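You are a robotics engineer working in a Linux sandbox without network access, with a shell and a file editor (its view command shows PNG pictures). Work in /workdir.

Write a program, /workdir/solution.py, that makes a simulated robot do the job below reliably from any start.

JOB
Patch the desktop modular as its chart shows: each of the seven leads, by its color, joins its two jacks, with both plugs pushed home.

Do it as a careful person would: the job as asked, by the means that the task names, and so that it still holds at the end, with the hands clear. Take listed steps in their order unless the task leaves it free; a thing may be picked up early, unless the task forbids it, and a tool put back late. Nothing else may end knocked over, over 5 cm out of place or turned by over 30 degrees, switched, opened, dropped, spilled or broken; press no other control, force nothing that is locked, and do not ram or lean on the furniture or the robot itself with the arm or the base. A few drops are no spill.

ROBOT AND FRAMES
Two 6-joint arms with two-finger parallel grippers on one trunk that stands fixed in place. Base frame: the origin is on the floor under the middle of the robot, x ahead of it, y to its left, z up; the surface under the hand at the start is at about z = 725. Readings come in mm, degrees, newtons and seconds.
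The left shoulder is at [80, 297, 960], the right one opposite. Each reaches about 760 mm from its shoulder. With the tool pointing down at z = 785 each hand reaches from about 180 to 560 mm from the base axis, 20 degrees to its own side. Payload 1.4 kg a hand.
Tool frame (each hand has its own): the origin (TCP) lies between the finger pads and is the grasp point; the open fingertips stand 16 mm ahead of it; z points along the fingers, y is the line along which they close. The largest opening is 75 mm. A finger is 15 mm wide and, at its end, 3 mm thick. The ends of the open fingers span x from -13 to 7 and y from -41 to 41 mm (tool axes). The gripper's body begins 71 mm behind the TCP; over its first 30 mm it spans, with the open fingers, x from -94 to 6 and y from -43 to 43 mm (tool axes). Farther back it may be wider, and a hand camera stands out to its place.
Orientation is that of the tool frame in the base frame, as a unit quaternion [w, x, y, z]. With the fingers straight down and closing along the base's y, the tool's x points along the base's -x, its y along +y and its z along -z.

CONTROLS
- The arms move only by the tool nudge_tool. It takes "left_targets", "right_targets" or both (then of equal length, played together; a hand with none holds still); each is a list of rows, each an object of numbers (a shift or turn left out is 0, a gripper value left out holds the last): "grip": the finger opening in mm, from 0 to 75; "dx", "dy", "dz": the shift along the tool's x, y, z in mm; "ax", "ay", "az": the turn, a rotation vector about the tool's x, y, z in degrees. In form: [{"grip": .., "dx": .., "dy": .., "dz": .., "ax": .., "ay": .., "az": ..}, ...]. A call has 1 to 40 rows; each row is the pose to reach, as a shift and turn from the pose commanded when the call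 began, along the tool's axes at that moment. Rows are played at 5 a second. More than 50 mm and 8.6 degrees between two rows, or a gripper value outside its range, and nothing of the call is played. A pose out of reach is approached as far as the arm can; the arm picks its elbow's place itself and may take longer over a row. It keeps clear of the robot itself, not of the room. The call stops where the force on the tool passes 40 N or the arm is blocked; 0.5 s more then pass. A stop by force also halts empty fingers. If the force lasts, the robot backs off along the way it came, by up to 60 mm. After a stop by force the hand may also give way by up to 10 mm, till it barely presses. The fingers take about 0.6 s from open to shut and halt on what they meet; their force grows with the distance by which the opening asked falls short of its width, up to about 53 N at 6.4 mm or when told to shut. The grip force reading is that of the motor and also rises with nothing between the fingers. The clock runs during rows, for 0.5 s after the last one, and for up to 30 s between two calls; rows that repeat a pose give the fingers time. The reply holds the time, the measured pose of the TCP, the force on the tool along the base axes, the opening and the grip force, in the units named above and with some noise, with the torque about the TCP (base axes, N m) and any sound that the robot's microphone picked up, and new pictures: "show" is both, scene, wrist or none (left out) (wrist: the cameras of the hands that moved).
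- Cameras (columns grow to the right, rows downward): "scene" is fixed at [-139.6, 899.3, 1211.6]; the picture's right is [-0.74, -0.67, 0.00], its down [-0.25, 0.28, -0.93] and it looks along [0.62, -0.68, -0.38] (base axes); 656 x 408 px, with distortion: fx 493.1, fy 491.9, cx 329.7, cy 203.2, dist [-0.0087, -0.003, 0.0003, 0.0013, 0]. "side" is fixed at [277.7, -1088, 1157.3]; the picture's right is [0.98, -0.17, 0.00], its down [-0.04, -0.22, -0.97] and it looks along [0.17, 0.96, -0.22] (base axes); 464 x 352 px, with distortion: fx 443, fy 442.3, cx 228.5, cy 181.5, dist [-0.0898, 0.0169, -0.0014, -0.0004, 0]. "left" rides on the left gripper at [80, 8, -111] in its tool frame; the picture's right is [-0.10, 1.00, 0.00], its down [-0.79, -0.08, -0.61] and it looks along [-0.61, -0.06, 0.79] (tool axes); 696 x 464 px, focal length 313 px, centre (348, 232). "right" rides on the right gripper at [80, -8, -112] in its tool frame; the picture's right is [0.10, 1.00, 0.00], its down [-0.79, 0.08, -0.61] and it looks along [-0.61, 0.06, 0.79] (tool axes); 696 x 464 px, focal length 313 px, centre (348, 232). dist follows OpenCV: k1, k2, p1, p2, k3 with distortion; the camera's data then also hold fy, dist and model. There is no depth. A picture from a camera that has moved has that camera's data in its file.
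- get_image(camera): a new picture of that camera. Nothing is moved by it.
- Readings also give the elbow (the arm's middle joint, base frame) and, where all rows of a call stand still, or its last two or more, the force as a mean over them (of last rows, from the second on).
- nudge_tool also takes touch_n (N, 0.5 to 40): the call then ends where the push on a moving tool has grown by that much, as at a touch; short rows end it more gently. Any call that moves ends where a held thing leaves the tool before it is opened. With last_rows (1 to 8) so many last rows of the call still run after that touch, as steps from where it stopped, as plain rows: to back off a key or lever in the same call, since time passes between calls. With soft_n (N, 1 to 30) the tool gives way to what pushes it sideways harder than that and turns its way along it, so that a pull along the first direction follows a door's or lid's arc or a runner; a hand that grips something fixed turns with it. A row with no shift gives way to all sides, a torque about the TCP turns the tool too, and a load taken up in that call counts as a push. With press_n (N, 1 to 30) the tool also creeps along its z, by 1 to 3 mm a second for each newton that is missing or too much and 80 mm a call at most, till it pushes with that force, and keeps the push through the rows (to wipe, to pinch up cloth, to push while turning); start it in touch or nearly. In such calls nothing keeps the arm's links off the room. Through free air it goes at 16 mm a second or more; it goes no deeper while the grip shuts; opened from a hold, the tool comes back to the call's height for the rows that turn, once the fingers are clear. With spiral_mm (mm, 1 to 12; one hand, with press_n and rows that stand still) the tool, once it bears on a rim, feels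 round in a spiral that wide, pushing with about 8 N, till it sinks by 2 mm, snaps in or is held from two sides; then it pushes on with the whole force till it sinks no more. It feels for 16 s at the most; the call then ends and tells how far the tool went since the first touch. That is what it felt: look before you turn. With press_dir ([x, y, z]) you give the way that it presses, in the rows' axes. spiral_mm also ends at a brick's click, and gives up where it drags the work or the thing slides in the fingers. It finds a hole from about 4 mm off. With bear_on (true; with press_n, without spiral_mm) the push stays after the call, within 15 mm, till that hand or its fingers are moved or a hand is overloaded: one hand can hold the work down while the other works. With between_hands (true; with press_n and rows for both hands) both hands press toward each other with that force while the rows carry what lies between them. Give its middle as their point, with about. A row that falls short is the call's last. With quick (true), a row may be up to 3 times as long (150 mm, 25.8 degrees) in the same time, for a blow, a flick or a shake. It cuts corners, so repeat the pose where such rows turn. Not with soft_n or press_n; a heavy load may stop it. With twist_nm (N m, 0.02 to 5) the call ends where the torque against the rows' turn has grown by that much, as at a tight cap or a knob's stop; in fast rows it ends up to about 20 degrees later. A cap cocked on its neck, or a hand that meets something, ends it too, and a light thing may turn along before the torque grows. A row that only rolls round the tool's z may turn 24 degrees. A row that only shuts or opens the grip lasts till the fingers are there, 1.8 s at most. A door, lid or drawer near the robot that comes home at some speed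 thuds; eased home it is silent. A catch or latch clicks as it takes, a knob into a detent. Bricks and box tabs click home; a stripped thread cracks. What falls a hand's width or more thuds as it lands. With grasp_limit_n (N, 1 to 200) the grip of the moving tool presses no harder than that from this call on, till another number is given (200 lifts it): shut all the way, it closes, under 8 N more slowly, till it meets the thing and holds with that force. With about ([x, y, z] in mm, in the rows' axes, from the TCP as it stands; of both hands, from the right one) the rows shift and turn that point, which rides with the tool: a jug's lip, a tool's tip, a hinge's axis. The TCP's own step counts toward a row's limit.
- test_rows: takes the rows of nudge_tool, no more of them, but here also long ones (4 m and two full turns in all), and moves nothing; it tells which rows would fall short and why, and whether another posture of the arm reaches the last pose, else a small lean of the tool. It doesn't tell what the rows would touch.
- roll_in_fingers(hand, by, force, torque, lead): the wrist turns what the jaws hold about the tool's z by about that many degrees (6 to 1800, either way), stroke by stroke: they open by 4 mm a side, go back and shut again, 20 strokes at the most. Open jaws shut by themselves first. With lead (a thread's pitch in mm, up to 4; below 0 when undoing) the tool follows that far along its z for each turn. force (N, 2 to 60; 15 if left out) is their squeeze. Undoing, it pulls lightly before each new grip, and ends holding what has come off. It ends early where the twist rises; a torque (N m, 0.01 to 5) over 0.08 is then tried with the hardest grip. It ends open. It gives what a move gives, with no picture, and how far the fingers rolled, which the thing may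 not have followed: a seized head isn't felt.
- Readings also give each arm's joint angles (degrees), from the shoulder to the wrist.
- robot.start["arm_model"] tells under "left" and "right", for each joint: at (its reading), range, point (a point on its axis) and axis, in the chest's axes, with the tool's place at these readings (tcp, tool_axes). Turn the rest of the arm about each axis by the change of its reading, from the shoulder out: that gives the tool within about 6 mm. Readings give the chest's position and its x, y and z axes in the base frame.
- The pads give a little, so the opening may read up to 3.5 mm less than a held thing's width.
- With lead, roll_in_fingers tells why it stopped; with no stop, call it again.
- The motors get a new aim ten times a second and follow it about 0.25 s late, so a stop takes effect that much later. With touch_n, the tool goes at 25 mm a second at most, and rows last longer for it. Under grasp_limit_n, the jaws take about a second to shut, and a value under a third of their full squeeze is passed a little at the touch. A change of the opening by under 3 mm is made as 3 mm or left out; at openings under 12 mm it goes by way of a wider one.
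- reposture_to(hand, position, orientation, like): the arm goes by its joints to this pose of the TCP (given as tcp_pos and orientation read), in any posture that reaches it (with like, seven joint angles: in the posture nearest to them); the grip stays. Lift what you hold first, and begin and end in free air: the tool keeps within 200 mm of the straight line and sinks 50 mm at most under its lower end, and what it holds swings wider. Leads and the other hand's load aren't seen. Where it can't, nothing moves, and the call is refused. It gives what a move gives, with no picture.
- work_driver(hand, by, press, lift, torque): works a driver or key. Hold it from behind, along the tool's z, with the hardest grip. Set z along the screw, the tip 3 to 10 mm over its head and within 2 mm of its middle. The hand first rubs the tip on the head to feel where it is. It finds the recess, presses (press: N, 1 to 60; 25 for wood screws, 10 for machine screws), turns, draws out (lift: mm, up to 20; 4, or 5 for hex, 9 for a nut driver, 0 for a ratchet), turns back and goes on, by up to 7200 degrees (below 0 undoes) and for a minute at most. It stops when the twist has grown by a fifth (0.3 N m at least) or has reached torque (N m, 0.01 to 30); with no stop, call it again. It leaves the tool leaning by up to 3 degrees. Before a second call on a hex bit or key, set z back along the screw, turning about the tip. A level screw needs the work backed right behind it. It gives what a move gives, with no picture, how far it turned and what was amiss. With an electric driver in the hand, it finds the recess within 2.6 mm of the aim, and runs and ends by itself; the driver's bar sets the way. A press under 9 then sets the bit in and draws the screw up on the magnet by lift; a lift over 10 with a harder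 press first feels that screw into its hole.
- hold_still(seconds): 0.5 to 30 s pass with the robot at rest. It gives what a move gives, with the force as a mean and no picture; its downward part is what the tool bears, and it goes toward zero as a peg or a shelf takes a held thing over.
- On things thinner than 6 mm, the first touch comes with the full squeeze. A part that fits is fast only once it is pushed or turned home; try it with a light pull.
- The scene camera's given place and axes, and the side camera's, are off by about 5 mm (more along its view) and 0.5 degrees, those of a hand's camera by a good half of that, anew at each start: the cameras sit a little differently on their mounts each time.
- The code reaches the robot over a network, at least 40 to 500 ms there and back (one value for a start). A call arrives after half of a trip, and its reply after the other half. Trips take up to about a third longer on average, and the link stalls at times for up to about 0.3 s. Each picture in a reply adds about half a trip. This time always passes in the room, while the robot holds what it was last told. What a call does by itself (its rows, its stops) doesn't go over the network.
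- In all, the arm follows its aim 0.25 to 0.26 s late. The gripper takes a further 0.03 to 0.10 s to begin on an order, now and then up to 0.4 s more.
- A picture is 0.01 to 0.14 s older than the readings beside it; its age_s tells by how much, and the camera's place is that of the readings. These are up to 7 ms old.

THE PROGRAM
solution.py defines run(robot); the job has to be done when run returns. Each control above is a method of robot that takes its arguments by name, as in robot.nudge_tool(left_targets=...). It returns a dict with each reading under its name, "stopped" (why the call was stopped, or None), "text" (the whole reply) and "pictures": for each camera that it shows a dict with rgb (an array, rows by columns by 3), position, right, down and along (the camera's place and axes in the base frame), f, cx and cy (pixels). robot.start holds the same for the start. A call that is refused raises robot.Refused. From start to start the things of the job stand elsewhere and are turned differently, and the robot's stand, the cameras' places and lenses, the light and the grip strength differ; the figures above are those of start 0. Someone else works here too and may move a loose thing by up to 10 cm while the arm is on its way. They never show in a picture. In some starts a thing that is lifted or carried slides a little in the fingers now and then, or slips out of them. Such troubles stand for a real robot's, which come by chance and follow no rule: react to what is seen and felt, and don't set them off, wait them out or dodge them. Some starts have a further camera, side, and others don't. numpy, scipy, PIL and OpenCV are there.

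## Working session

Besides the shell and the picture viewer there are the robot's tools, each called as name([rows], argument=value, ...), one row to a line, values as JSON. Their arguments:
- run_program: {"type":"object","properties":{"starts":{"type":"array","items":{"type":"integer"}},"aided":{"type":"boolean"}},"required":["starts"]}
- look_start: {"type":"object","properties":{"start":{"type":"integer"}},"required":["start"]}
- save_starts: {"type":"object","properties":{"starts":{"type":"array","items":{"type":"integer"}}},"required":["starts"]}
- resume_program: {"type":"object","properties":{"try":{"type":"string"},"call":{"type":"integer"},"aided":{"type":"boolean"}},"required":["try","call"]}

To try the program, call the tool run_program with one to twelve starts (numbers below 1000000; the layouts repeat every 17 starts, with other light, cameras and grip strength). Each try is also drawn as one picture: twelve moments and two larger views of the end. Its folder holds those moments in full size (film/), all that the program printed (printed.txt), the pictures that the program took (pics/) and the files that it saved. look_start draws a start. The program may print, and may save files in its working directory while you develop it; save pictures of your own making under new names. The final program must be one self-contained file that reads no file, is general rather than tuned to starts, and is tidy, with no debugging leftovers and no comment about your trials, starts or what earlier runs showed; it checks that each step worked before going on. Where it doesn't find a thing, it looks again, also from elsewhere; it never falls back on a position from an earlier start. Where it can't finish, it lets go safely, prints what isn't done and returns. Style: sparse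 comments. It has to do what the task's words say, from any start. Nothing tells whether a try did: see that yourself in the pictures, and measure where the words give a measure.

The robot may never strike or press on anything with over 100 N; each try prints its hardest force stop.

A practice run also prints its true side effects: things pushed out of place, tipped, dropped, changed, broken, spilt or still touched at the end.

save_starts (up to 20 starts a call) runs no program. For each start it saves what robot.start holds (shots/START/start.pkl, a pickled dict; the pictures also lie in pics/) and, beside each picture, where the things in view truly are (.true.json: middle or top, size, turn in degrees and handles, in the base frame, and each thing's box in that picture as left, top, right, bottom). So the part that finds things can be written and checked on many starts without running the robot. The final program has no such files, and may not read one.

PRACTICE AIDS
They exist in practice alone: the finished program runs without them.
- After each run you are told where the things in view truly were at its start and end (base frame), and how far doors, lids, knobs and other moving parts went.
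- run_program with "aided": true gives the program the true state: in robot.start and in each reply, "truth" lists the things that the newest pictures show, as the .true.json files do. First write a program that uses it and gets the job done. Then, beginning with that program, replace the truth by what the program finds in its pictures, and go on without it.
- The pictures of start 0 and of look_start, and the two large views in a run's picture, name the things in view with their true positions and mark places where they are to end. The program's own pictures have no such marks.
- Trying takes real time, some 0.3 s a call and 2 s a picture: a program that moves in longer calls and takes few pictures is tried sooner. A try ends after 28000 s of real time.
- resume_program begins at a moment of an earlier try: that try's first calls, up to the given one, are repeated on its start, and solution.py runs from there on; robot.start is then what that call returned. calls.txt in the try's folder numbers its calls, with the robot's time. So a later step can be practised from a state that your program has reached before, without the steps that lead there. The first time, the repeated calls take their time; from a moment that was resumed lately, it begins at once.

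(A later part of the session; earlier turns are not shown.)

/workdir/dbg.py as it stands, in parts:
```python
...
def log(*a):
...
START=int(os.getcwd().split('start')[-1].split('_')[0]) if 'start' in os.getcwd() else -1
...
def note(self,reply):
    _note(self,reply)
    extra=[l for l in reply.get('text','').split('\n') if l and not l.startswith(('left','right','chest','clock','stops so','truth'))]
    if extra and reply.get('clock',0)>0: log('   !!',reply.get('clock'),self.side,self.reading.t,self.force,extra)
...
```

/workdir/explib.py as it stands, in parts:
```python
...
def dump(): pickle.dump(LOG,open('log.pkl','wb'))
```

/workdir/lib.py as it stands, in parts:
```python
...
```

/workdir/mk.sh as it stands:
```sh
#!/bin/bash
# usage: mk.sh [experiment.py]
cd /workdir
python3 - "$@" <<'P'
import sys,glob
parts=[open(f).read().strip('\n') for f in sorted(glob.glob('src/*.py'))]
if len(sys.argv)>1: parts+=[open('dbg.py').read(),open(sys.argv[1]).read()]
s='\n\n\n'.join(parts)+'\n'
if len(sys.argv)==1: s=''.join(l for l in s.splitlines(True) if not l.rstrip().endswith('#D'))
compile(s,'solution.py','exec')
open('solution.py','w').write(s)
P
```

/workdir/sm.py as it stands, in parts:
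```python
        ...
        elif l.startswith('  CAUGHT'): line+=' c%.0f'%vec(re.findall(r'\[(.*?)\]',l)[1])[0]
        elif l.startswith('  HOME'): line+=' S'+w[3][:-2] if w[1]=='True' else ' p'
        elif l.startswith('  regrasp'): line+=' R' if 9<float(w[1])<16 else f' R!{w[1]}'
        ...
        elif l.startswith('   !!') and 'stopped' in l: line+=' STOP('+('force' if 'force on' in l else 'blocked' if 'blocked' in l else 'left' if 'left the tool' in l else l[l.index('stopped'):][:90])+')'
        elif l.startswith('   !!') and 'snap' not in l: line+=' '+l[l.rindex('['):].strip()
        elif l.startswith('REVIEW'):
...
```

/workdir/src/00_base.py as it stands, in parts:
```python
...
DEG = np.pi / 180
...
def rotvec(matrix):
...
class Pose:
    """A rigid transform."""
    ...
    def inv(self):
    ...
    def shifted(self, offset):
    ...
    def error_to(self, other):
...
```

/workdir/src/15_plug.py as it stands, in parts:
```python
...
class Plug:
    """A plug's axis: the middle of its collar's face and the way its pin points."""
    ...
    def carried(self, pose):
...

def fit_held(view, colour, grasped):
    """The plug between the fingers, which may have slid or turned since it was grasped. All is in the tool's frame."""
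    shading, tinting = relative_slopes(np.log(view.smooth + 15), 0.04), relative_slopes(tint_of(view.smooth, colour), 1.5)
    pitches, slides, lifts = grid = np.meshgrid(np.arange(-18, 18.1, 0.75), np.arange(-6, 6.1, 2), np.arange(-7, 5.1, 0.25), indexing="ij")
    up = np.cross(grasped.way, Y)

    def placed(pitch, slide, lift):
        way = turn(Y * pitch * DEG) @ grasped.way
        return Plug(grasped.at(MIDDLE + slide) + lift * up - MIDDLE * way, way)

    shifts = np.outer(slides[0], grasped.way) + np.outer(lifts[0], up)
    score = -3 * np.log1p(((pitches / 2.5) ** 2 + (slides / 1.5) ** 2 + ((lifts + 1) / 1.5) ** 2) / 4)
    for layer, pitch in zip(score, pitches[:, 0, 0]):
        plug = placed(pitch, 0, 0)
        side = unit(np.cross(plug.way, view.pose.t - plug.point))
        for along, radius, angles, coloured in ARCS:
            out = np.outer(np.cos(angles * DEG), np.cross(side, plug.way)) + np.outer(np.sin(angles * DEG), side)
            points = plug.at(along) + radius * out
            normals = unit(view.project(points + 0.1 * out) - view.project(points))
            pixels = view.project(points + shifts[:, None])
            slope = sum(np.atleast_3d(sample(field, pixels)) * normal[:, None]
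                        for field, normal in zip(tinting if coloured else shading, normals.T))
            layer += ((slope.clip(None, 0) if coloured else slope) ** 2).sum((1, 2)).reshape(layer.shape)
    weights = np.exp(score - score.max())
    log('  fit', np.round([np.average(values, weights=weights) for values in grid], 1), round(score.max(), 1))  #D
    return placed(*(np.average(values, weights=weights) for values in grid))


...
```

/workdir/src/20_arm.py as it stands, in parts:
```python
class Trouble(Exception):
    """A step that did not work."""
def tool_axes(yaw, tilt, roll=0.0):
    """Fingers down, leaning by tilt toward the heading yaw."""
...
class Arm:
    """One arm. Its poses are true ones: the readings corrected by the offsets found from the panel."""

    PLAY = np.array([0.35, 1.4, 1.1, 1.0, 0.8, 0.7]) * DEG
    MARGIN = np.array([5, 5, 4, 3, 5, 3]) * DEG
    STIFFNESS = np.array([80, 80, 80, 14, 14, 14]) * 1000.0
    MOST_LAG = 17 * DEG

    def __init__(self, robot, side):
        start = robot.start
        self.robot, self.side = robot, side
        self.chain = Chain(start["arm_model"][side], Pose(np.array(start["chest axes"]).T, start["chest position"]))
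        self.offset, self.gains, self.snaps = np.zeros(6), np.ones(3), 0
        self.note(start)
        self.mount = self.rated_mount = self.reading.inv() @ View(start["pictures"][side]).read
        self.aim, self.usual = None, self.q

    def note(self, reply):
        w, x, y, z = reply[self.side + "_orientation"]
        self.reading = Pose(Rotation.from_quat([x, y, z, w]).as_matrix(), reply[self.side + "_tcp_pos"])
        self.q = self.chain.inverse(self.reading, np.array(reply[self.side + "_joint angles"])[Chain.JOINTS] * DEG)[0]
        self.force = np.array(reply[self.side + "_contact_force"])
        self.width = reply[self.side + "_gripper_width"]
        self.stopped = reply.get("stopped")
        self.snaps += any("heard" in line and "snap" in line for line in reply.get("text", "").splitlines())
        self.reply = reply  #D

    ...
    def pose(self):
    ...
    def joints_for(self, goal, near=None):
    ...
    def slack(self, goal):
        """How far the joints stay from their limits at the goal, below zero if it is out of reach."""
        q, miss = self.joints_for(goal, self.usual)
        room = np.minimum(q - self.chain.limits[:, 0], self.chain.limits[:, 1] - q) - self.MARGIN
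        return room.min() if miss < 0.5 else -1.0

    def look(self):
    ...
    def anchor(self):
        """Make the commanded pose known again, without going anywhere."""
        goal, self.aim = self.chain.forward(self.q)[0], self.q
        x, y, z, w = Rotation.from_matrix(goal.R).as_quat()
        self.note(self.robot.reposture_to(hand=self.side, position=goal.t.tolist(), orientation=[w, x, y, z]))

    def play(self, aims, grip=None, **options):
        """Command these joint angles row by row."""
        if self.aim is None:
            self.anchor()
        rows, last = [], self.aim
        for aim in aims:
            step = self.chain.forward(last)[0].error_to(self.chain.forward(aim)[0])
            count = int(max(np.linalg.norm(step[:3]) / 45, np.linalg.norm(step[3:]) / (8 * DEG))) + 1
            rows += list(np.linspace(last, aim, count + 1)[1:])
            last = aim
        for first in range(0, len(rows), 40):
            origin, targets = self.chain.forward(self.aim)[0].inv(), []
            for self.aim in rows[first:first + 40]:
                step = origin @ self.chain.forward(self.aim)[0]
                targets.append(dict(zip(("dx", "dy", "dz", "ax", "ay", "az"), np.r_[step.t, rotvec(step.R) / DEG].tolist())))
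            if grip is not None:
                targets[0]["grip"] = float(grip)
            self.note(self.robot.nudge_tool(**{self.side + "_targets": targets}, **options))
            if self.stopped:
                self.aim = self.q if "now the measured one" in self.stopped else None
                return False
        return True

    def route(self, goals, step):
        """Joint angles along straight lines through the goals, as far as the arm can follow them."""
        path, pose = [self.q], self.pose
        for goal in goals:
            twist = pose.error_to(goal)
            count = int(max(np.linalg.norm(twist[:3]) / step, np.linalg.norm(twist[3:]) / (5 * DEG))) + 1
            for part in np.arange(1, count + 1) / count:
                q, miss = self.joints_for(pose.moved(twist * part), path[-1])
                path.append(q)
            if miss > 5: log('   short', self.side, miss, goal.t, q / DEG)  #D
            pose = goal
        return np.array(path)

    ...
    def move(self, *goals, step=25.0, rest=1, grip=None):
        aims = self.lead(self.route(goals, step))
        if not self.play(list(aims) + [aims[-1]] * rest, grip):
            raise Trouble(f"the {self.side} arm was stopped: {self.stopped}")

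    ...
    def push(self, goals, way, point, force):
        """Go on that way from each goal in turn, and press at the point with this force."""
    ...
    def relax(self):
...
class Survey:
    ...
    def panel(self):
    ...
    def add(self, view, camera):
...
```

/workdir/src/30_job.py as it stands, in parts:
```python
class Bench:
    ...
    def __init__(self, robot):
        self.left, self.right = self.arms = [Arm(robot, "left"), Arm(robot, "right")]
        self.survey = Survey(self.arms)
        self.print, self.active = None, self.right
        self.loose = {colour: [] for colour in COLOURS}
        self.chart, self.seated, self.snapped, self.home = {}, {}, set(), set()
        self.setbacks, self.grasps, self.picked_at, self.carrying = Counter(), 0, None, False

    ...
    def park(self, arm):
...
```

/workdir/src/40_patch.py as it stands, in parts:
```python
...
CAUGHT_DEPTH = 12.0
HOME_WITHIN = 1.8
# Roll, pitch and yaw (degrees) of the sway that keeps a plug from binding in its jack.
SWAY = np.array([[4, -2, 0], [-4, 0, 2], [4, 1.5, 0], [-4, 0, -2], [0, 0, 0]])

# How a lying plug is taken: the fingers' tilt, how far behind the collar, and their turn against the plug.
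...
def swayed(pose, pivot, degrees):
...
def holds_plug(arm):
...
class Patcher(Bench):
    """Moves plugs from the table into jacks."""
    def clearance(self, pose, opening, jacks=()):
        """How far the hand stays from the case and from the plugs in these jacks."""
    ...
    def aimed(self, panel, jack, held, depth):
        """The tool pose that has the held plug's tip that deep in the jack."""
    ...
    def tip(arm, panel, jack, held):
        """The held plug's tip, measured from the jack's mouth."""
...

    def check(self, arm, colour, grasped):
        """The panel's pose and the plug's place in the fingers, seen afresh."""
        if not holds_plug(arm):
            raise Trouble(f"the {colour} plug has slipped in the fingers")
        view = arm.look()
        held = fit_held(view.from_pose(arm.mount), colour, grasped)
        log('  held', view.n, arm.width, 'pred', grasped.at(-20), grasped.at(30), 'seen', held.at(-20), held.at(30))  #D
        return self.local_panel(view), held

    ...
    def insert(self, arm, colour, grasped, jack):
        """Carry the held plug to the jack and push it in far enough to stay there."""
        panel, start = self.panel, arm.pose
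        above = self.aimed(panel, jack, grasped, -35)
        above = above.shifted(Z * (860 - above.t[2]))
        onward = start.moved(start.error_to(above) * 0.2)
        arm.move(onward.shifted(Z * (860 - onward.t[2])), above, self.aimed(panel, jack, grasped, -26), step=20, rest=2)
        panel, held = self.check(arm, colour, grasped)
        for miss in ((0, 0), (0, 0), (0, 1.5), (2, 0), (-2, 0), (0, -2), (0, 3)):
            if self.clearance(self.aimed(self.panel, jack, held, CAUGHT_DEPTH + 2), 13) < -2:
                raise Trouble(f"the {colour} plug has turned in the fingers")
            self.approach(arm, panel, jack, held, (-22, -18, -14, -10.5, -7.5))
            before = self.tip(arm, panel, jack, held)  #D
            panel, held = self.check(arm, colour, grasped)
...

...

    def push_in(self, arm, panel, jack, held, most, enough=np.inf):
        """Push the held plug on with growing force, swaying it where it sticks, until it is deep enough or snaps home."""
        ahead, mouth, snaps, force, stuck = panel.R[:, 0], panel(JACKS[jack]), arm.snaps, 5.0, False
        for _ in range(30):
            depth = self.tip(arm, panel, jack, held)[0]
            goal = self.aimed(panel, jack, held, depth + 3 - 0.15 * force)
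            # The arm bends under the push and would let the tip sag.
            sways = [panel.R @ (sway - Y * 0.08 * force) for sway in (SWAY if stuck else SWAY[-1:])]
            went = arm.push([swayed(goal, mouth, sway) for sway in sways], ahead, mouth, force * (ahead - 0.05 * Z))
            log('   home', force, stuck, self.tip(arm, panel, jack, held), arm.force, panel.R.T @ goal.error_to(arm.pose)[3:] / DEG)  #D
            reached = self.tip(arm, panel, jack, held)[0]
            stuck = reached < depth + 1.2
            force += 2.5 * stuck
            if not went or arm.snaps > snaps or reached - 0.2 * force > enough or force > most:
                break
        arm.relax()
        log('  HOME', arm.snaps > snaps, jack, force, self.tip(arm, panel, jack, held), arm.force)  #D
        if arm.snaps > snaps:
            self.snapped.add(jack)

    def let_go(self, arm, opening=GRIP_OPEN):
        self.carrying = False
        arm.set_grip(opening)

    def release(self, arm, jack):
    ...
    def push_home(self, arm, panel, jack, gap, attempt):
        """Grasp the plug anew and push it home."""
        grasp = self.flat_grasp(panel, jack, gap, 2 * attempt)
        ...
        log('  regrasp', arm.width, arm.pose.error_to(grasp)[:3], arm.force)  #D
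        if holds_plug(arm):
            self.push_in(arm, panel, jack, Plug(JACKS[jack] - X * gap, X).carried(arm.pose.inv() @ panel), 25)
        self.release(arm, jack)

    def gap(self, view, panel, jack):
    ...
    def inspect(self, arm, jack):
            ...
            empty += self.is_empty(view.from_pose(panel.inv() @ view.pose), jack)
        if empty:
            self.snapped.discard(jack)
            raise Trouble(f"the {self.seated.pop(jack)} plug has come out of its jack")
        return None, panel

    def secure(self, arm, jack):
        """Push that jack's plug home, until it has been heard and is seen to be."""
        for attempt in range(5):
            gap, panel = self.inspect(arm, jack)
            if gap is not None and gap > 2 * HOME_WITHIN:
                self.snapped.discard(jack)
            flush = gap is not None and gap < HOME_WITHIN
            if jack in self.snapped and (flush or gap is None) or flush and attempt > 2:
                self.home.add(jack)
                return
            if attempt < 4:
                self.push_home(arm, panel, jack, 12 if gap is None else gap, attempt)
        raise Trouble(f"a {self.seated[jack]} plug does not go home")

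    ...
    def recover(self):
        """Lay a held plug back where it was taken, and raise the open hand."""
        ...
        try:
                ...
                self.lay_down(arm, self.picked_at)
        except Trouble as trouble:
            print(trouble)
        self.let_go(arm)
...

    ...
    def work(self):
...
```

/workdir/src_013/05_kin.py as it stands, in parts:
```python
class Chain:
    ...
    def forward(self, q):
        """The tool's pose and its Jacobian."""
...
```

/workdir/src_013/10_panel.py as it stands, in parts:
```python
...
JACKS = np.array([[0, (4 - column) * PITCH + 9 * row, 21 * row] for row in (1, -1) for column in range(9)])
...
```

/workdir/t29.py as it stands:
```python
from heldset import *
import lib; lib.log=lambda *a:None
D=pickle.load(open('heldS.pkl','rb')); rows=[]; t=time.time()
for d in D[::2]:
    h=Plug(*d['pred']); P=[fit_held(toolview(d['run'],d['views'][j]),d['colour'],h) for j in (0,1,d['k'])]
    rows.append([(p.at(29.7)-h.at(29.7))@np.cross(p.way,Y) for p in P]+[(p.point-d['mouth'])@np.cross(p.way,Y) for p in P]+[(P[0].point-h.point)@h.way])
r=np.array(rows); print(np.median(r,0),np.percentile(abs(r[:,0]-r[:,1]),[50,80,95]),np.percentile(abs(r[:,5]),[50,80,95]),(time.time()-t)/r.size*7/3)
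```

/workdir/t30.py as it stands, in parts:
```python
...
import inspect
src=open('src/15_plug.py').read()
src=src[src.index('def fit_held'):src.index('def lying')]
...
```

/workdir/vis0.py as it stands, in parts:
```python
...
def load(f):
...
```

```bash
cd /workdir && python3 - <<'E'
import re,glob,numpy as np
rows=[]
for l in open('runs/019_start111/log.txt'):
    if l.startswith('T '):
        q=[float(x) for x in re.search(r'\[(.*?)\]',l)[1].split()]
        rows.append((q[0],q[1],q[2],l.split()[1:5],'body' if "robot's body" in l else 'ok' if 'every' in l else 'other'))
for k in ('body','ok'):
    r=sorted(x for x in rows if x[4]==k)
    print(k,[(int(a),int(b),int(c),'/'.join(d)) for a,b,c,d,_ in (r[:12] if k=='body' else r[-14:])])
# desyncs in earlier runs
mx={}
for f in sorted(glob.glob('runs/01[5-8]*/joints.txt')):
    n=0
    for l in open(f):
        w=l.split(); v=np.array(w[3:],float).reshape(4,6)
        s=1 if w[1]=='right' else -1
        mx[w[1]]=max(mx.get(w[1],0),s*v[3,0]) if '111' not in f else mx.get(w[1],0)
        if w[0]=='move' and np.abs(v[2]-v[3])[:3].max()>4: n+=1; last=(w[:3],v[2].round(),v[3].round())
    if n: print(f,n,last)
print(mx)
E
python3 -c "
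import pickle;d=pickle.load(open('/workdir/shots/0/start.pkl','rb'));print(d['arm_model']['left']['range'],d['arm_model']['right']['range'])"
```

```text
body [(55, 30, 135, '280/0/745/45'), (59, 34, 127, '280/40/745/45'), (62, 27, 140, '240/0/745/45'), (62, 34, 123, '280/0/745/0'), (62, 39, 117, '280/80/745/45'), (62, 46, 99, '280/0/745/-45'), (65, 32, 131, '240/40/745/45'), (65, 39, 113, '280/40/745/0'), (65, 44, 106, '280/120/745/45'), (65, 53, 85, '280/40/745/-45'), (67, 45, 101, '280/80/745/0'), (67, 50, 94, '280/160/745/45')]
ok [(67, 32, 94, '280/80/860/0'), (67, 37, 87, '280/160/860/45'), (67, 52, 59, '280/80/860/-45'), (68, 14, 119, '240/0/860/0'), (68, 19, 115, '240/80/860/45'), (68, 31, 95, '240/0/860/-45'), (69, 40, 80, '280/120/860/0'), (70, 22, 108, '240/40/860/0'), (70, 26, 104, '240/120/860/45'), (71, 50, 63, '280/160/860/0'), (72, 30, 97, '240/80/860/0'), (72, 34, 92, '240/160/860/45'), (74, 38, 83, '240/120/860/0'), (75, 47, 66, '240/160/860/0')]
runs/015_start111/joints.txt 9 (['move', 'left', '118'], array([-32.,  -2., 110.,  63.,  81., -34.]), array([-42.,   4.,  91.,  72.,  79., -38.]))
runs/015_start112/joints.txt 12 (['move', 'right', '171'], array([-28.,  -4., 111.,  57.,  82., -31.]), array([-29.,  -5.,  97.,  73.,  81., -29.]))
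runs/015_start116/joints.txt 4 (['move', 'left', '158'], array([ 52.,  57.,  64.,  24.,  83., -13.]), array([ 52.,  62.,  63.,  24.,  84., -14.]))
runs/015_start117/joints.txt 22 (['move', 'left', '161'], array([-30.,  -6., 110.,  54.,  82., -32.]), array([-31.,  -1., 111.,  52.,  81., -32.]))
{'right': np.float64(73.997), 'left': np.float64(47.297)}
[[-148.0, 173.0], [-88.0, 118.0], [0.0, 0.0], [2.0, 175.0], [-88.0, 88.0], [2.0, 178.0], [-118.0, 118.0]] [[-148.0, 173.0], [-88.0, 118.0], [0.0, 0.0], [2.0, 175.0], [-88.0, 88.0], [2.0, 178.0], [-118.0, 118.0]]
```

```bash
cd /workdir && python3 - <<'E'
from lib import *
import re
class R: start=pickle.load(open('shots/0/start.pkl','rb'))
arms={s:Arm(R,s) for s in('left','right')}
for f in sorted(glob.glob('runs/01[5-8]*/joints.txt')):
    L=[l.split() for l in open(f)]; n=0
    for i,w in enumerate(L):
        v=np.array(w[3:],float).reshape(4,6)
        if w[0]=='move' and np.abs(v[2]-v[3])[:3].max()>4:
            n+=1
            if n<3:
                for w in L[i-1:i+1]:
                    v=np.array(w[3:],float).reshape(4,6); a=arms[w[1]]
                    print(f[5:17],w[:3],v[2].round(),v[3].round(),a.chain.forward(v[2]*DEG)[0].t.round(),a.chain.forward(v[3]*DEG)[0].t.round())
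a=arms['right']; print(a.chain.points,a.chain.tool.t)
for back in (100,150,200,240):
  res={'body':[],'ok':[]}
  for l in open('runs/019_start111/log.txt'):
    if l.startswith('T ') and ("robot's body" in l or 'every' in l):
        x,y,z,yaw=map(float,l.split()[1:5]); p=Pose(tool_axes(yaw*DEG,35*DEG),[x,y,z])([0,0,-back])
        res['ok' if 'every' in l else 'body'].append(p)
  b,o=map(np.array,(res['body'],res['ok']))
  print(back,'body',b[b[:,0].argsort()[-3:]].round().tolist(),'ok low',sorted(o[o[:,2]<o[:,2].mean()].round().tolist())[:3],'ok high',sorted(o[o[:,2]>o[:,2].mean()].round().tolist())[:2])
E
```

```text
015_start111 ['move', 'right', '113'] [ 15.  13. 144. -12.  98.   9.] [ 15.  14. 145. -13.  98.   9.] [ 385. -232.  793.] [ 377. -234.  784.]
015_start111 ['move', 'right', '113'] [ 72.  46.  96.  27. 123.  65.] [ 72.  37.  91.  40. 123.  65.] [249.  92. 752.] [247. 100. 829.]
015_start111 ['set_grip', 'right', '113'] [ 72.  37.  91.  40. 123.  65.] [ 73.  34.  79.  56. 123.  65.] [247.  99. 829.] [246. 107. 902.]
015_start111 ['move', 'right', '113'] [ 73.  35.  66.  70. 123.  65.] [ 73.  38.  40.  87. 123.  65.] [245. 106. 957.] [ 248.  115. 1046.]
015_start112 ['move', 'right', '116'] [ 46.  42.  90.  53. 124. 106.] [ 46.  43.  92.  52. 124. 106.] [387. -46. 801.] [381. -54. 786.]
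015_start112 ['move', 'right', '116'] [ 57.  24. 136.  -4. 118.  49.] [ 57.  11. 131.  13. 118.  49.] [283. -41. 762.] [286. -39. 835.]
015_start112 ['set_grip', 'right', '116'] [ 57.  11. 131.  12. 118.  49.] [ 57.   3. 123.  28. 118.  49.] [287. -37. 835.] [288. -37. 905.]
015_start112 ['move', 'right', '116'] [ 57.  -2. 111.  43. 118.  49.] [ 57.  -2.  96.  58. 118.  49.] [288. -38. 978.] [ 288.  -37. 1046.]
015_start116 ['move', 'left', '81'] [ 37.  38.  80.  48. 104.  35.] [ 38.  38.  81.  46. 105.  35.] [428.  36. 861.] [430.  36. 865.]
015_start116 ['move', 'left', '82'] [46. 62. 35. 84. 94. 45.] [46. 62. 30. 84. 96. 45.] [375. -50. 878.] [385. -56. 886.]
015_start116 ['set_grip', 'left', '131'] [ 62.  70.  54.  38. 125.  53.] [ 62.  69.  51.  38. 126.  52.] [ 379. -159.  738.] [ 388. -165.  755.]
015_start116 ['move', 'left', '131'] [ 62.  65.  49.  44. 126.  52.] [ 62.  69.  48.  42. 126.  52.] [ 391. -170.  804.] [ 389. -164.  768.]
015_start117 ['move', 'left', '93'] [ 44.  47.  84.  22. 107.  42.] [ 42.  50.  82.  18. 108.  40.] [448. -42. 796.] [474. -42. 788.]
015_start117 ['move', 'left', '93'] [ 38.  40. 105.  -3.  78. -20.] [40. 33. 95. 10. 91.  5.] [437. -20. 782.] [458. -33. 863.]
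015_start117 ['move', 'left', '134'] [ 32.  32.  89.  35. 103.  29.] [ 32.  31.  90.  34. 102.  28.] [462.  63. 875.] [464.  64. 879.]
015_start117 ['move', 'left', '135'] [ 39.  40. 113. -20. 125.  18.] [ 43.  32. 114.  -9. 127.  18.] [492.  59. 795.] [463.  52. 832.]
[[  59.68 -300.02  919.1 ]
 [  73.09 -285.23  960.  ]
 [ 144.92 -206.36 1201.5 ]
 [ 312.89  -21.63 1237.4 ]
 [ 339.6     7.66 1163.4 ]
 [ 313.09  -21.43 1128.1 ]] [269.09 -22.11 997.  ]
100 body [[239.0, 161.0, 827.0], [239.0, 201.0, 827.0], [239.0, 119.0, 827.0]] ok low [[263.0, 0.0, 827.0], [263.0, 40.0, 827.0], [263.0, 80.0, 827.0]] ok high [[183.0, 0.0, 942.0], [183.0, 40.0, 942.0]]
150 body [[219.0, 181.0, 868.0], [219.0, 221.0, 868.0], [219.0, 99.0, 868.0]] ok low [[234.0, 0.0, 868.0], [234.0, 40.0, 868.0], [234.0, 80.0, 868.0]] ok high [[154.0, 0.0, 983.0], [154.0, 40.0, 983.0]]
200 body [[199.0, 201.0, 909.0], [199.0, 241.0, 909.0], [199.0, 79.0, 909.0]] ok low [[205.0, 0.0, 909.0], [205.0, 40.0, 909.0], [205.0, 80.0, 909.0]] ok high [[125.0, 0.0, 1024.0], [125.0, 40.0, 1024.0]]
240 body [[183.0, 217.0, 942.0], [183.0, 257.0, 942.0], [183.0, 63.0, 942.0]] ok low [[182.0, 0.0, 942.0], [182.0, 40.0, 942.0], [182.0, 80.0, 942.0]] ok high [[102.0, 0.0, 1057.0], [102.0, 40.0, 1057.0]]
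```

```bash
cd /workdir && cat > e17.py <<'E'
def run(robot):
    J=Patcher(robot); out=[]; rng=np.random.default_rng(START)
    arm,other=(J.left,J.right) if START%2 else (J.right,J.left); s=1 if arm is J.left else -1
    J.park(other)
    def test(arm,goal):
        rows=[]
        for g in (goal.shifted(Z*(900-goal.t[2])),goal):
            step=arm.chain.forward(arm.aim)[0].inv()@g
            rows.append(dict(zip(("dx", "dy", "dz", "ax", "ay", "az"), np.r_[step.t, rotvec(step.R) / DEG].tolist())))
        return robot.test_rows(**{arm.side+'_targets':rows})
    arm.move(Pose(tool_axes(0,25*DEG),[380,s*100,900]),step=35)
    while len(out)<450:
        p=rng.uniform([220,-250,0,-80,5],[400,550,1,80,41]); z=rng.choice([745,745,810,885])
        g=Pose(tool_axes(p[3]*DEG,p[4]*DEG),[p[0],s*p[1],z])
        if arm.slack(g)<0: continue
        out.append((s,g.R,g.t,arm.joints_for(g,arm.usual)[0],test(arm,g)['text']))
    pickle.dump(out,open('reach.pkl','wb'))
E
./mk.sh e17.py
```

```text
(no output)
```

run_program(starts=[111,112])

```text
start 111: the program ran to its end; ended at 137 s after 454 calls; force stops 0; side effects: none; picture: runs/020_start111/film.png
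truly, at the start (base frame, mm): red synth lead middle [284.0, 530.0, 740.0]; red synth plug middle [408.0, 550.0, 744.0], turned -89.0 degrees; red synth plug middle [408.0, 513.0, 744.0], turned -89.0 degrees; orange synth lead middle [288.0, 308.0, 740.0]; orange synth plug middle [412.0, 328.0, 744.0], turned -89.0 degrees; orange synth plug middle [413.0, 291.0, 744.0], turned -89.0 degrees; yellow synth lead middle [279.0, -253.0, 740.0]; yellow synth plug middle [403.0, -232.0, 744.0], turned -89.0 degrees; yellow synth plug middle [404.0, -269.0, 744.0], turned -89.0 degrees; green synth lead middle [287.0, 382.0, 740.0]; green synth plug middle [411.0, 402.0, 744.0], turned -89.0 degrees; green synth plug middle [411.0, 365.0, 744.0], turned -89.0 degrees; blue synth lead middle [286.0, 455.0, 740.0]; blue synth plug middle [409.0, 476.0, 744.0], turned -89.0 degrees; blue synth plug middle [410.0, 439.0, 744.0], turned -89.0 degrees; purple synth lead middle [276.0, -105.0, 740.0]
truly, at the end (base frame, mm): red synth lead middle [284.0, 530.0, 740.0]; red synth plug middle [408.0, 550.0, 744.0], turned -89.0 degrees; red synth plug middle [408.0, 513.0, 744.0], turned -89.0 degrees; orange synth lead middle [288.0, 308.0, 740.0]; orange synth plug middle [412.0, 328.0, 744.0], turned -89.0 degrees; orange synth plug middle [413.0, 291.0, 744.0], turned -89.0 degrees; yellow synth lead middle [279.0, -253.0, 740.0]; yellow synth plug middle [403.0, -232.0, 744.0], turned -89.0 degrees; yellow synth plug middle [404.0, -269.0, 744.0], turned -89.0 degrees; green synth lead middle [287.0, 382.0, 740.0]; green synth plug middle [411.0, 402.0, 744.0], turned -89.0 degrees; green synth plug middle [411.0, 365.0, 744.0], turned -89.0 degrees; blue synth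 lead middle [286.0, 455.0, 740.0]; blue synth plug middle [409.0, 476.0, 744.0], turned -89.0 degrees; blue synth plug middle [410.0, 439.0, 744.0], turned -89.0 degrees; purple synth lead middle [276.0, -105.0, 740.0]

start 112: the program ran to its end; ended at 72 s after 454 calls; force stops 0; side effects: none; picture: runs/020_start112/film.png
truly, at the start (base frame, mm): red synth lead middle [270.0, 611.0, 740.0]; red synth plug middle [393.0, 634.0, 744.0], turned -88.0 degrees; red synth plug middle [394.0, 597.0, 744.0], turned -88.0 degrees; orange synth lead middle [277.0, 389.0, 740.0]; orange synth plug middle [400.0, 412.0, 744.0], turned -88.0 degrees; orange synth plug middle [401.0, 375.0, 744.0], turned -88.0 degrees; yellow synth lead middle [279.0, -133.0, 740.0]; yellow synth plug middle [404.0, -115.0, 744.0], turned -90.0 degrees; yellow synth plug middle [403.0, -152.0, 744.0], turned -90.0 degrees; green synth lead middle [274.0, 463.0, 740.0]; green synth plug middle [398.0, 486.0, 744.0], turned -88.0 degrees; green synth plug middle [399.0, 449.0, 744.0], turned -88.0 degrees; blue synth lead middle [272.0, 537.0, 740.0]; blue synth plug middle [395.0, 560.0, 744.0], turned -88.0 degrees; blue synth plug middle [397.0, 523.0, 744.0], turned -88.0 degrees; purple synth lead middle [281.0, 15.0, 740.0]
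truly, at the end (base frame, mm): red synth lead middle [270.0, 611.0, 740.0]; red synth plug middle [393.0, 634.0, 744.0], turned -88.0 degrees; red synth plug middle [394.0, 597.0, 744.0], turned -88.0 degrees; orange synth lead middle [277.0, 389.0, 740.0]; orange synth plug middle [400.0, 412.0, 744.0], turned -88.0 degrees; orange synth plug middle [401.0, 375.0, 744.0], turned -88.0 degrees; yellow synth lead middle [279.0, -133.0, 740.0]; yellow synth plug middle [404.0, -115.0, 744.0], turned -90.0 degrees; yellow synth plug middle [403.0, -152.0, 744.0], turned -90.0 degrees; green synth lead middle [274.0, 463.0, 740.0]; green synth plug middle [398.0, 486.0, 744.0], turned -88.0 degrees; green synth plug middle [399.0, 449.0, 744.0], turned -88.0 degrees; blue synth lead middle [272.0, 537.0, 740.0]; blue synth plug middle [395.0, 560.0, 744.0], turned -88.0 degrees; blue synth plug middle [397.0, 523.0, 744.0], turned -88.0 degrees; purple synth lead middle [281.0, 15.0, 740.0]
```

```bash
cd /workdir && python3 - <<'E'
from lib import *
from scipy.optimize import minimize
D=sum((pickle.load(open(f'runs/020_start{s}/reach.pkl','rb')) for s in (111,112)),[])
kind=np.array(['body' if "robot's body" in d[4] else 'ok' if 'every' in d[4] else 'other' for d in D])
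print(Counter(kind)); print([d[4][:150] for d,k in zip(D,kind) if k=='other'][:5])
im=np.full((900,1500,3),255,np.uint8)
for d,k in zip(D,kind):
    for j,back in enumerate((0,130,240)):
        p=Pose(d[1],d[2])([0,0,-back]); 
        c=(0,0,255) if k=='body' else (0,160,0) if k=='ok' else (255,0,0)
        cv2.circle(im,(int(j*500+p[0]),int(600-p[1]*d[0])),{745:4,810:2,885:1}[int(d[2][2])],c,1 if d[2][2]<800 else -1)
for j in range(3):
    for x in range(0,500,100): cv2.line(im,(j*500+x,0),(j*500+x,900),(200,200,200))
for y in range(0,900,100): cv2.line(im,(0,y),(1500,y),(200,200,200))
cv2.imwrite('v/a.png',im)
E
```

```text
Counter({np.str_('ok'): 739, np.str_('body'): 133, np.str_('other'): 28})
["left hand would fall short: row 1, 2 (row 1: the arm can't take that pose from this posture; short by 29.0 mm and 4.0 degrees; no clear posture reache", 'left hand would fall short: row 1 (row 1: joint 4 at its end (1 is at the shoulder); short by 6.0 mm and 2.0 degrees; another posture of the arm reach', 'left hand would fall short: row 1, 2 (row 1: joint 4 at its end (1 is at the shoulder); short by 31.0 mm and 8.0 degrees; another posture of the arm r', "left hand would fall short: row 1 (row 1: the arm can't take that pose from this posture; short by 15.0 mm and 0.0 degrees; another posture of the arm", "left hand would fall short: row 1 (row 1: the arm can't take that pose from this posture; short by 8.0 mm and 1.0 degrees; another posture of the arm "]
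```

View /workdir/v/a.png

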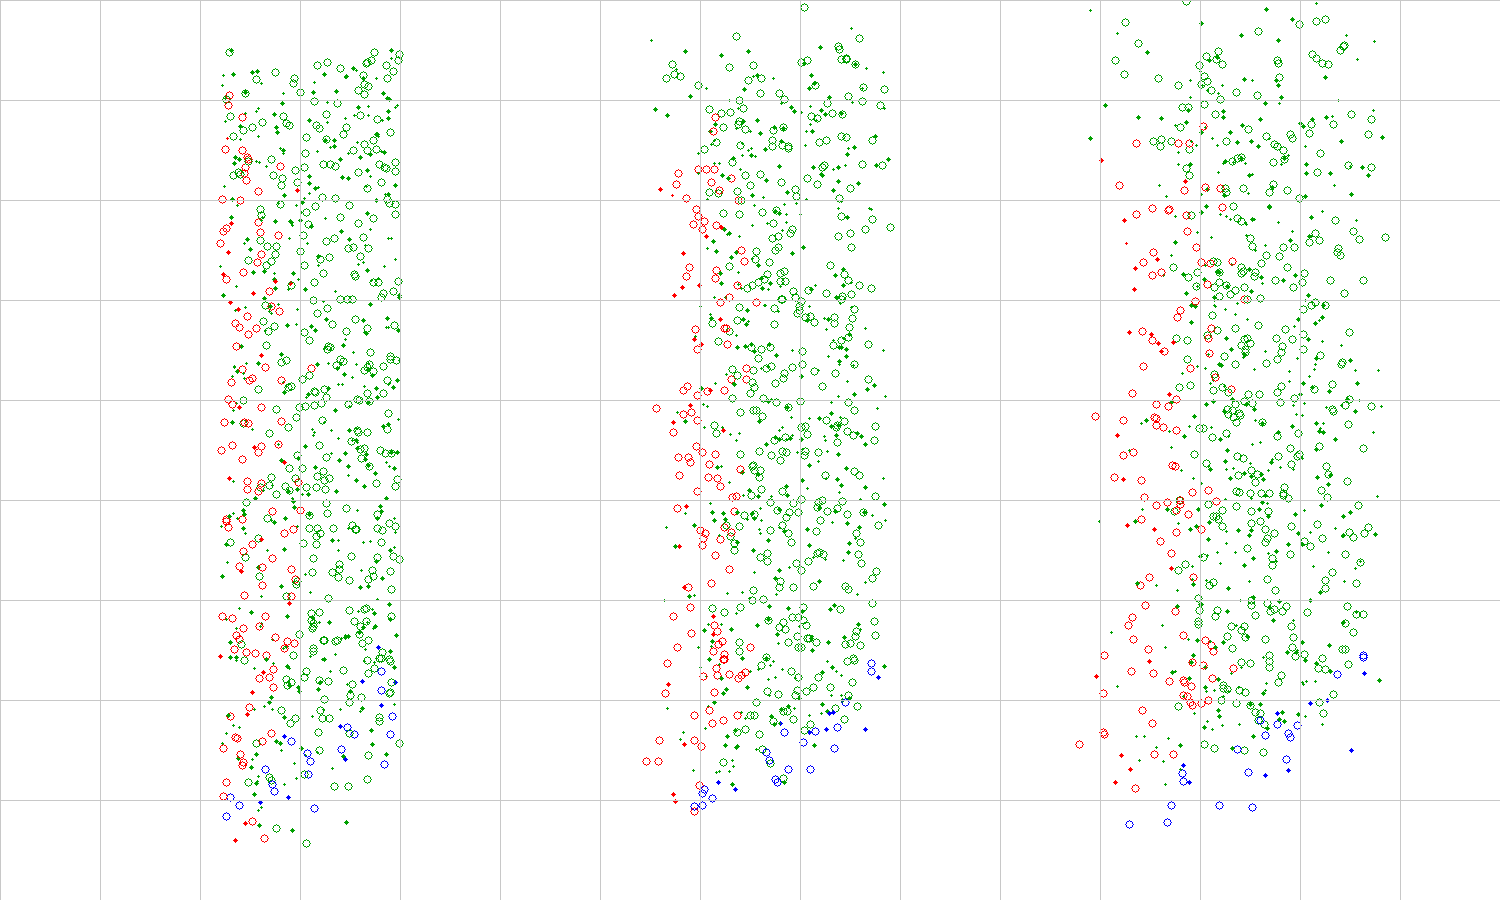

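```bash
cd /workdir && python3 - <<'E'
from lib import *
D=sum((pickle.load(open(f'runs/020_start{s}/reach.pkl','rb')) for s in (111,112)),[])
D=[d for d in D if ("robot's body" in d[4] or 'every' in d[4])]
bad=np.array(["robot's body" in d[4] for d in D])
res=[]
for tx in range(0,141,20):
  for tz in range(-200,1,20):
    P=np.array([Pose(d[1],d[2])([tx,0,tz]) for d in D])
    for zmax in (840,870,900,930,960,1000):
        m=P[:,2]<zmax
        if (bad&~m).sum()>1: continue
        xm=np.sort(P[bad&m,0])[-2]
        res.append(((m&(P[:,0]<=xm)&~bad).sum(),tx,tz,zmax,xm.round(),np.sort(P[bad&m,0])[-1].round()))
print(sorted(res)[:8])
E
```

```text
[(np.int64(39), 80, -100, 870, np.float64(193.0), np.float64(194.0)), (np.int64(42), 100, -80, 840, np.float64(186.0), np.float64(191.0)), (np.int64(44), 80, -140, 900, np.float64(181.0), np.float64(186.0)), (np.int64(45), 60, -120, 900, np.float64(200.0), np.float64(201.0)), (np.int64(47), 60, -60, 840, np.float64(223.0), np.float64(229.0)), (np.int64(50), 80, -120, 900, np.float64(186.0), np.float64(189.0)), (np.int64(51), 40, -120, 900, np.float64(217.0), np.float64(219.0)), (np.int64(51), 40, -80, 870, np.float64(230.0), np.float64(237.0))]
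```

```bash
cd /workdir && cp -r src src_015 && python3 - <<'E'
import re
def sub(f,a,b):
    s=open(f).read(); assert s.count(a)==1,(f,a,s.count(a)); open(f,'w').write(s.replace(a,b))
A='src/20_arm.py'
sub(A,'''    MOST_LAG = 17 * DEG
''','''    MOST_LAG = 17 * DEG
    # The hand's camera has to stay ahead of the robot's stand or above it: x and z.
    STAND = np.array([192.0, 885.0])
''')
sub(A,'''        self.stopped = reply.get("stopped")
''','''        self.stopped = reply.get("stopped")
        self.fell_short = "out of reach" in reply.get("text", "")
''')
sub(A,'''        return room.min() if miss < 0.5 else -1.0
''','''        free = (self.chain.forward(q)[0](self.rated_mount.t)[::2] - self.STAND).max()
        return min(room.min(), free * DEG) if miss < 0.5 else -1.0
''')
s=open(A).read()
i,j=s.index('    def play(self'),s.index('    def route(self')
s=s[:i]+'''    def between(self, first, last):
        """Joint angles that lead to the last ones in steps that a row can take."""
        step = self.chain.forward(first)[0].error_to(self.chain.forward(last)[0])
        if np.linalg.norm(step[:3]) < 47 and np.linalg.norm(step[3:]) < 8.2 * DEG:
            return [last]
        return self.between(first, (first + last) / 2) + self.between((first + last) / 2, last)

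    def play(self, aims, grip=None):
        """Command these joint angles row by row; tells whether the arm followed to the end."""
        self.anchor()
        aims = [self.aim, *np.clip(aims, self.chain.limits[:, 0] + DEG, self.chain.limits[:, 1] - DEG)]
        rows = [row for first, last in zip(aims, aims[1:]) for row in self.between(first, last)]
        for first in range(0, len(rows), 40):
            self.anchor()
            origin, batch = self.chain.forward(self.aim)[0].inv(), rows[first:first + 40]
            steps = [origin @ self.chain.forward(aim)[0] for aim in batch]
            targets = [dict(zip(("dx", "dy", "dz", "ax", "ay", "az"), np.r_[step.t, rotvec(step.R) / DEG].tolist())) for step in steps]
            if grip is not None:
                targets[0]["grip"] = float(grip)
            self.note(self.robot.nudge_tool(**{self.side + "_targets": targets}))
            self.aim = batch[-1]
            if self.stopped or self.fell_short:
                self.aim = self.q if "now the measured one" in str(self.stopped) else None
                if self.stopped or np.abs(self.q - batch[-1]).max() > 5 * DEG:
                    return False
        return True

'''+s[j:]
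open(A,'w').write(s)
sub(A,'''        """Make the commanded pose known again, without going anywhere."""
        goal, self.aim = self.chain.forward(self.q)[0], self.q
        x, y, z, w = Rotation.from_matrix(goal.R).as_quat()
        self.note(self.robot.reposture_to(hand=self.side, position=goal.t.tolist(), orientation=[w, x, y, z]))
''','''        """Make the commanded pose known, if it is not, without going anywhere."""
        if self.aim is None:
            q, goal = self.q, self.chain.forward(self.q)[0]
            x, y, z, w = Rotation.from_matrix(goal.R).as_quat()
            try:
                self.note(self.robot.reposture_to(hand=self.side, position=goal.t.tolist(), orientation=[w, x, y, z]))
            except self.robot.Refused as refusal:
                log('   !! anchor refused', refusal)  #D
                pass
            self.aim = q
''')
s=open(A).read()
s=s.replace('''        if self.aim is None:
            self.anchor()
''','''        self.anchor()
''').replace('''was stopped: {self.stopped}")''','''was stopped: {self.stopped or 'out of reach'}")''')
open(A,'w').write(s)

P='src/15_plug.py'
sub(P,'def fit_held(view, colour, grasped):','def fit_held(view, colour, grasped, trust):')
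sub(P,'score = -3 * np.log1p','score = -trust * np.log1p')
sub(P,'np.arange(-18, 18.1, 0.75)','np.arange(-24, 18.1, 0.75)')

J='src/40_patch.py'
sub(J,'''HOME_WITHIN = 1.8
# Roll, pitch and yaw (degrees) of the sway that keeps a plug from binding in its jack.
SWAY = np.array([[4, -2, 0], [-4, 0, 2], [4, 1.5, 0], [-4, 0, -2], [0, 0, 0]])
''','''HOME_WITHIN = 3.2
# Roll, pitch and yaw (degrees) of the sway that leads a tip into a jack's mouth.
SWAY = np.array([[4, -2, 0], [-4, 0, 2], [4, 1.5, 0], [-4, 0, -2], [0, 0, 0]])
# Force and tip-down nod (degrees), raised step by step while a plug binds in its jack.
EFFORTS = [(5, 0), (8, 2), (8, 4), (10, 4), (10, 6), (12.5, 5), (12.5, 8), (15, 6), (17.5, 8), (20, 5)]
''')
sub(J,'''    def check(self, arm, colour, grasped):''','''    def check(self, arm, colour, grasped, trust):''')
sub(J,'colour, grasped)\n        log(\'  held\'','colour, grasped, trust)\n        log(\'  held\'')
sub(J,'''        panel, held = self.check(arm, colour, grasped)
        for miss in ((0, 0), (0, 0), (0, 1.5), (2, 0), (-2, 0), (0, -2), (0, 3)):
''','''        panel, held = self.check(arm, colour, grasped, 3)
        for trust, *miss in ((3, 0, 0), (1, 0, 0), (3, 0, 1.5), (1, 0, -1.5), (3, 2, 0), (1, -2, 0)):
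''')
s=open(J).read()
s=s.replace('self.check(arm, colour, grasped)','self.check(arm, colour, grasped, trust)')
i,j=s.index('    def push_in(self'),s.index('    def let_go(self')
s=s[:i]+'''    def push_in(self, arm, panel, jack, held, most, enough=np.inf):
        """Push the held plug on, working it where it binds, until it is deep enough or snaps home."""
        ahead, mouth, snaps, effort, stuck = panel.R[:, 0], panel(JACKS[jack]), arm.snaps, 0, False
        for _ in range(30):
            depth, (force, nod) = self.tip(arm, panel, jack, held)[0], EFFORTS[effort]
            goal = self.aimed(panel, jack, held, depth + 3 - 0.15 * force)
            while nod > 0 and self.clearance(self.panel @ panel.inv() @ swayed(goal, mouth, panel.R @ Y * nod), 13) < 1:
                nod -= 1
            sways = [(4, nod, 0), (-4, nod, 1.5), (4, nod / 2, -1.5), (-4, -1.5, 0)] * int(stuck) + [(0, 0, 0)]
            went = arm.push([swayed(goal, mouth, panel.R @ sway) for sway in sways], ahead, mouth, force * (ahead - 0.05 * Z))
            log('   home', force, nod, stuck, self.tip(arm, panel, jack, held), arm.force, panel.R.T @ goal.error_to(arm.pose)[3:] / DEG)  #D
            reached = self.tip(arm, panel, jack, held)[0]
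            stuck = reached < depth + 1.2
            effort += stuck
            if not went or arm.snaps > snaps or reached - 0.2 * force > enough or effort == len(EFFORTS) or EFFORTS[effort][0] > most:
                break
        arm.relax()
        log('  HOME', arm.snaps > snaps, jack, force, self.tip(arm, panel, jack, held), arm.force)  #D
        if arm.snaps > snaps:
            self.snapped.add(jack)

'''+s[j:]
open(J,'w').write(s)
sub(J,'''        """Grasp the plug anew and push it home."""''','''        """Grasp the plug anew and push it home; tells whether the fingers found it."""''')
sub(J,'''        if holds_plug(arm):
            self.push_in(arm, panel, jack, Plug(JACKS[jack] - X * gap, X).carried(arm.pose.inv() @ panel), 25)
        self.release(arm, jack)
''','''        found = holds_plug(arm)
        if found:
            self.push_in(arm, panel, jack, Plug(JACKS[jack] - X * gap, X).carried(arm.pose.inv() @ panel), 20)
        self.release(arm, jack)
        return found
''')
sub(J,'''        if empty:
            self.snapped.discard(jack)
            raise Trouble(f"the {self.seated.pop(jack)} plug has come out of its jack")
        return None, panel
''','''        if empty:
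            self.come_out(jack)
        return None, panel

    def come_out(self, jack):
        self.snapped.discard(jack)
        raise Trouble(f"the {self.seated.pop(jack)} plug has come out of its jack")
''')
sub(J,'''            if gap is not None and gap > 2 * HOME_WITHIN:
                self.snapped.discard(jack)
            flush = gap is not None and gap < HOME_WITHIN
            if jack in self.snapped and (flush or gap is None) or flush and attempt > 2:
                self.home.add(jack)
                return
            if attempt < 4:
                self.push_home(arm, panel, jack, 12 if gap is None else gap, attempt)
''','''            if gap is not None and gap > HOME_WITHIN:
                self.snapped.discard(jack)
            if jack in self.snapped or gap is not None and gap < HOME_WITHIN / 2 and attempt > 1:
                self.home.add(jack)
                return
            if attempt < 4 and not self.push_home(arm, panel, jack, 12 if gap is None else gap, attempt) and gap is None:
                self.come_out(jack)
''')
sub(J,'''            except Trouble as trouble:
                log('TROUBLE', trouble)  #D''','''            except (Trouble, self.robot.Refused) as trouble:
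                log('TROUBLE', trouble)  #D''')
sub('src/30_job.py','''        self.left, self.right = self.arms''','''        self.robot = robot
        self.left, self.right = self.arms''')
sub('dbg.py',"not l.startswith(('left','right','chest','clock','stops so','truth'))","('out of reach' in l or not l.startswith(('left','right','chest','clock','stops so','truth')))")
sub('sm.py',"""        elif l.startswith('   !!') and 'snap' not in l""","""        elif l.startswith('   !!') and 'out of reach' in l: line+=' REACH'
        elif l.startswith('   !!') and 'anchor' in l: line+=' ANCHOR'
        elif l.startswith('   !!') and 'snap' not in l""")
sub('sm.py',"g-?[01]\\.\\d'","g-?[012]\\.\\d'")
sub('sm.py',"' S'+w[3][:-2]","' S%.0f'%float(w[3])")
E
sed -i 's/d\[.colour.\],h) for j/d["colour"],h,float(sys.argv[1])) for j/' t29.py; python3 t29.py 3; python3 t29.py 1; cat mock.py | head -50
```

```text
[-0.46 -0.41  0.2  -0.78 -0.71 -0.17  0.33] [0.14 0.46 0.77] [0.4 0.7 1.9] 0.16165018214119806
[-0.44 -0.33  0.45 -0.59 -0.6  -0.04  0.72] [0.16 0.51 1.35] [0.3  0.57 0.99] 0.13808830049302842
from lib import *
class R: start=pickle.load(open('shots/16/start.pkl','rb'))
def play(self,aims,grip=None,**k):
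    self.aim=self.q=np.array(aims[-1]); return True
Arm.play=play
Arm.anchor=lambda self: setattr(self,'aim',self.q)
def bench(x,y,yaw):
    J=Patcher(R); J.survey.x[:4]=x,y,780,yaw*DEG; return J
```

```bash
cd /workdir && cat >> src/40_patch.py <<'E'

    def finish(self):
        """Let go, put the hand aside and tell what is not done."""
        try:
            if self.carrying:
                self.recover()
            self.park(self.active)
        except (Trouble, self.robot.Refused) as trouble:
            print(trouble)
        if not self.chart:
            print("not done: no lead is patched")
        for jack, colour in self.chart.items():
            if jack not in self.home:
                print(f"not done: no {colour} plug is home in jack {jack % 9 + 1} of the {'upper' if jack < 9 else 'lower'} row")
E
cat > src/50_run.py <<'E'
def run(robot):
    job = Patcher(robot)
    try:
        job.work()
    except (Trouble, robot.Refused) as trouble:
        print(trouble)
    finally:
        job.finish()
E
cat > e12.py <<'E'
def run(robot):
    J=Patcher(robot)
    try:
        try: J.work()
        except Trouble as t: log('GAVE UP',t)
        J.finish()
        print(len(J.seated),len(J.home),dict(J.setbacks))
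    except Exception: log(traceback.format_exc()); print('crash')
E
./mk.sh e12.py
```

```text
(no output)
```

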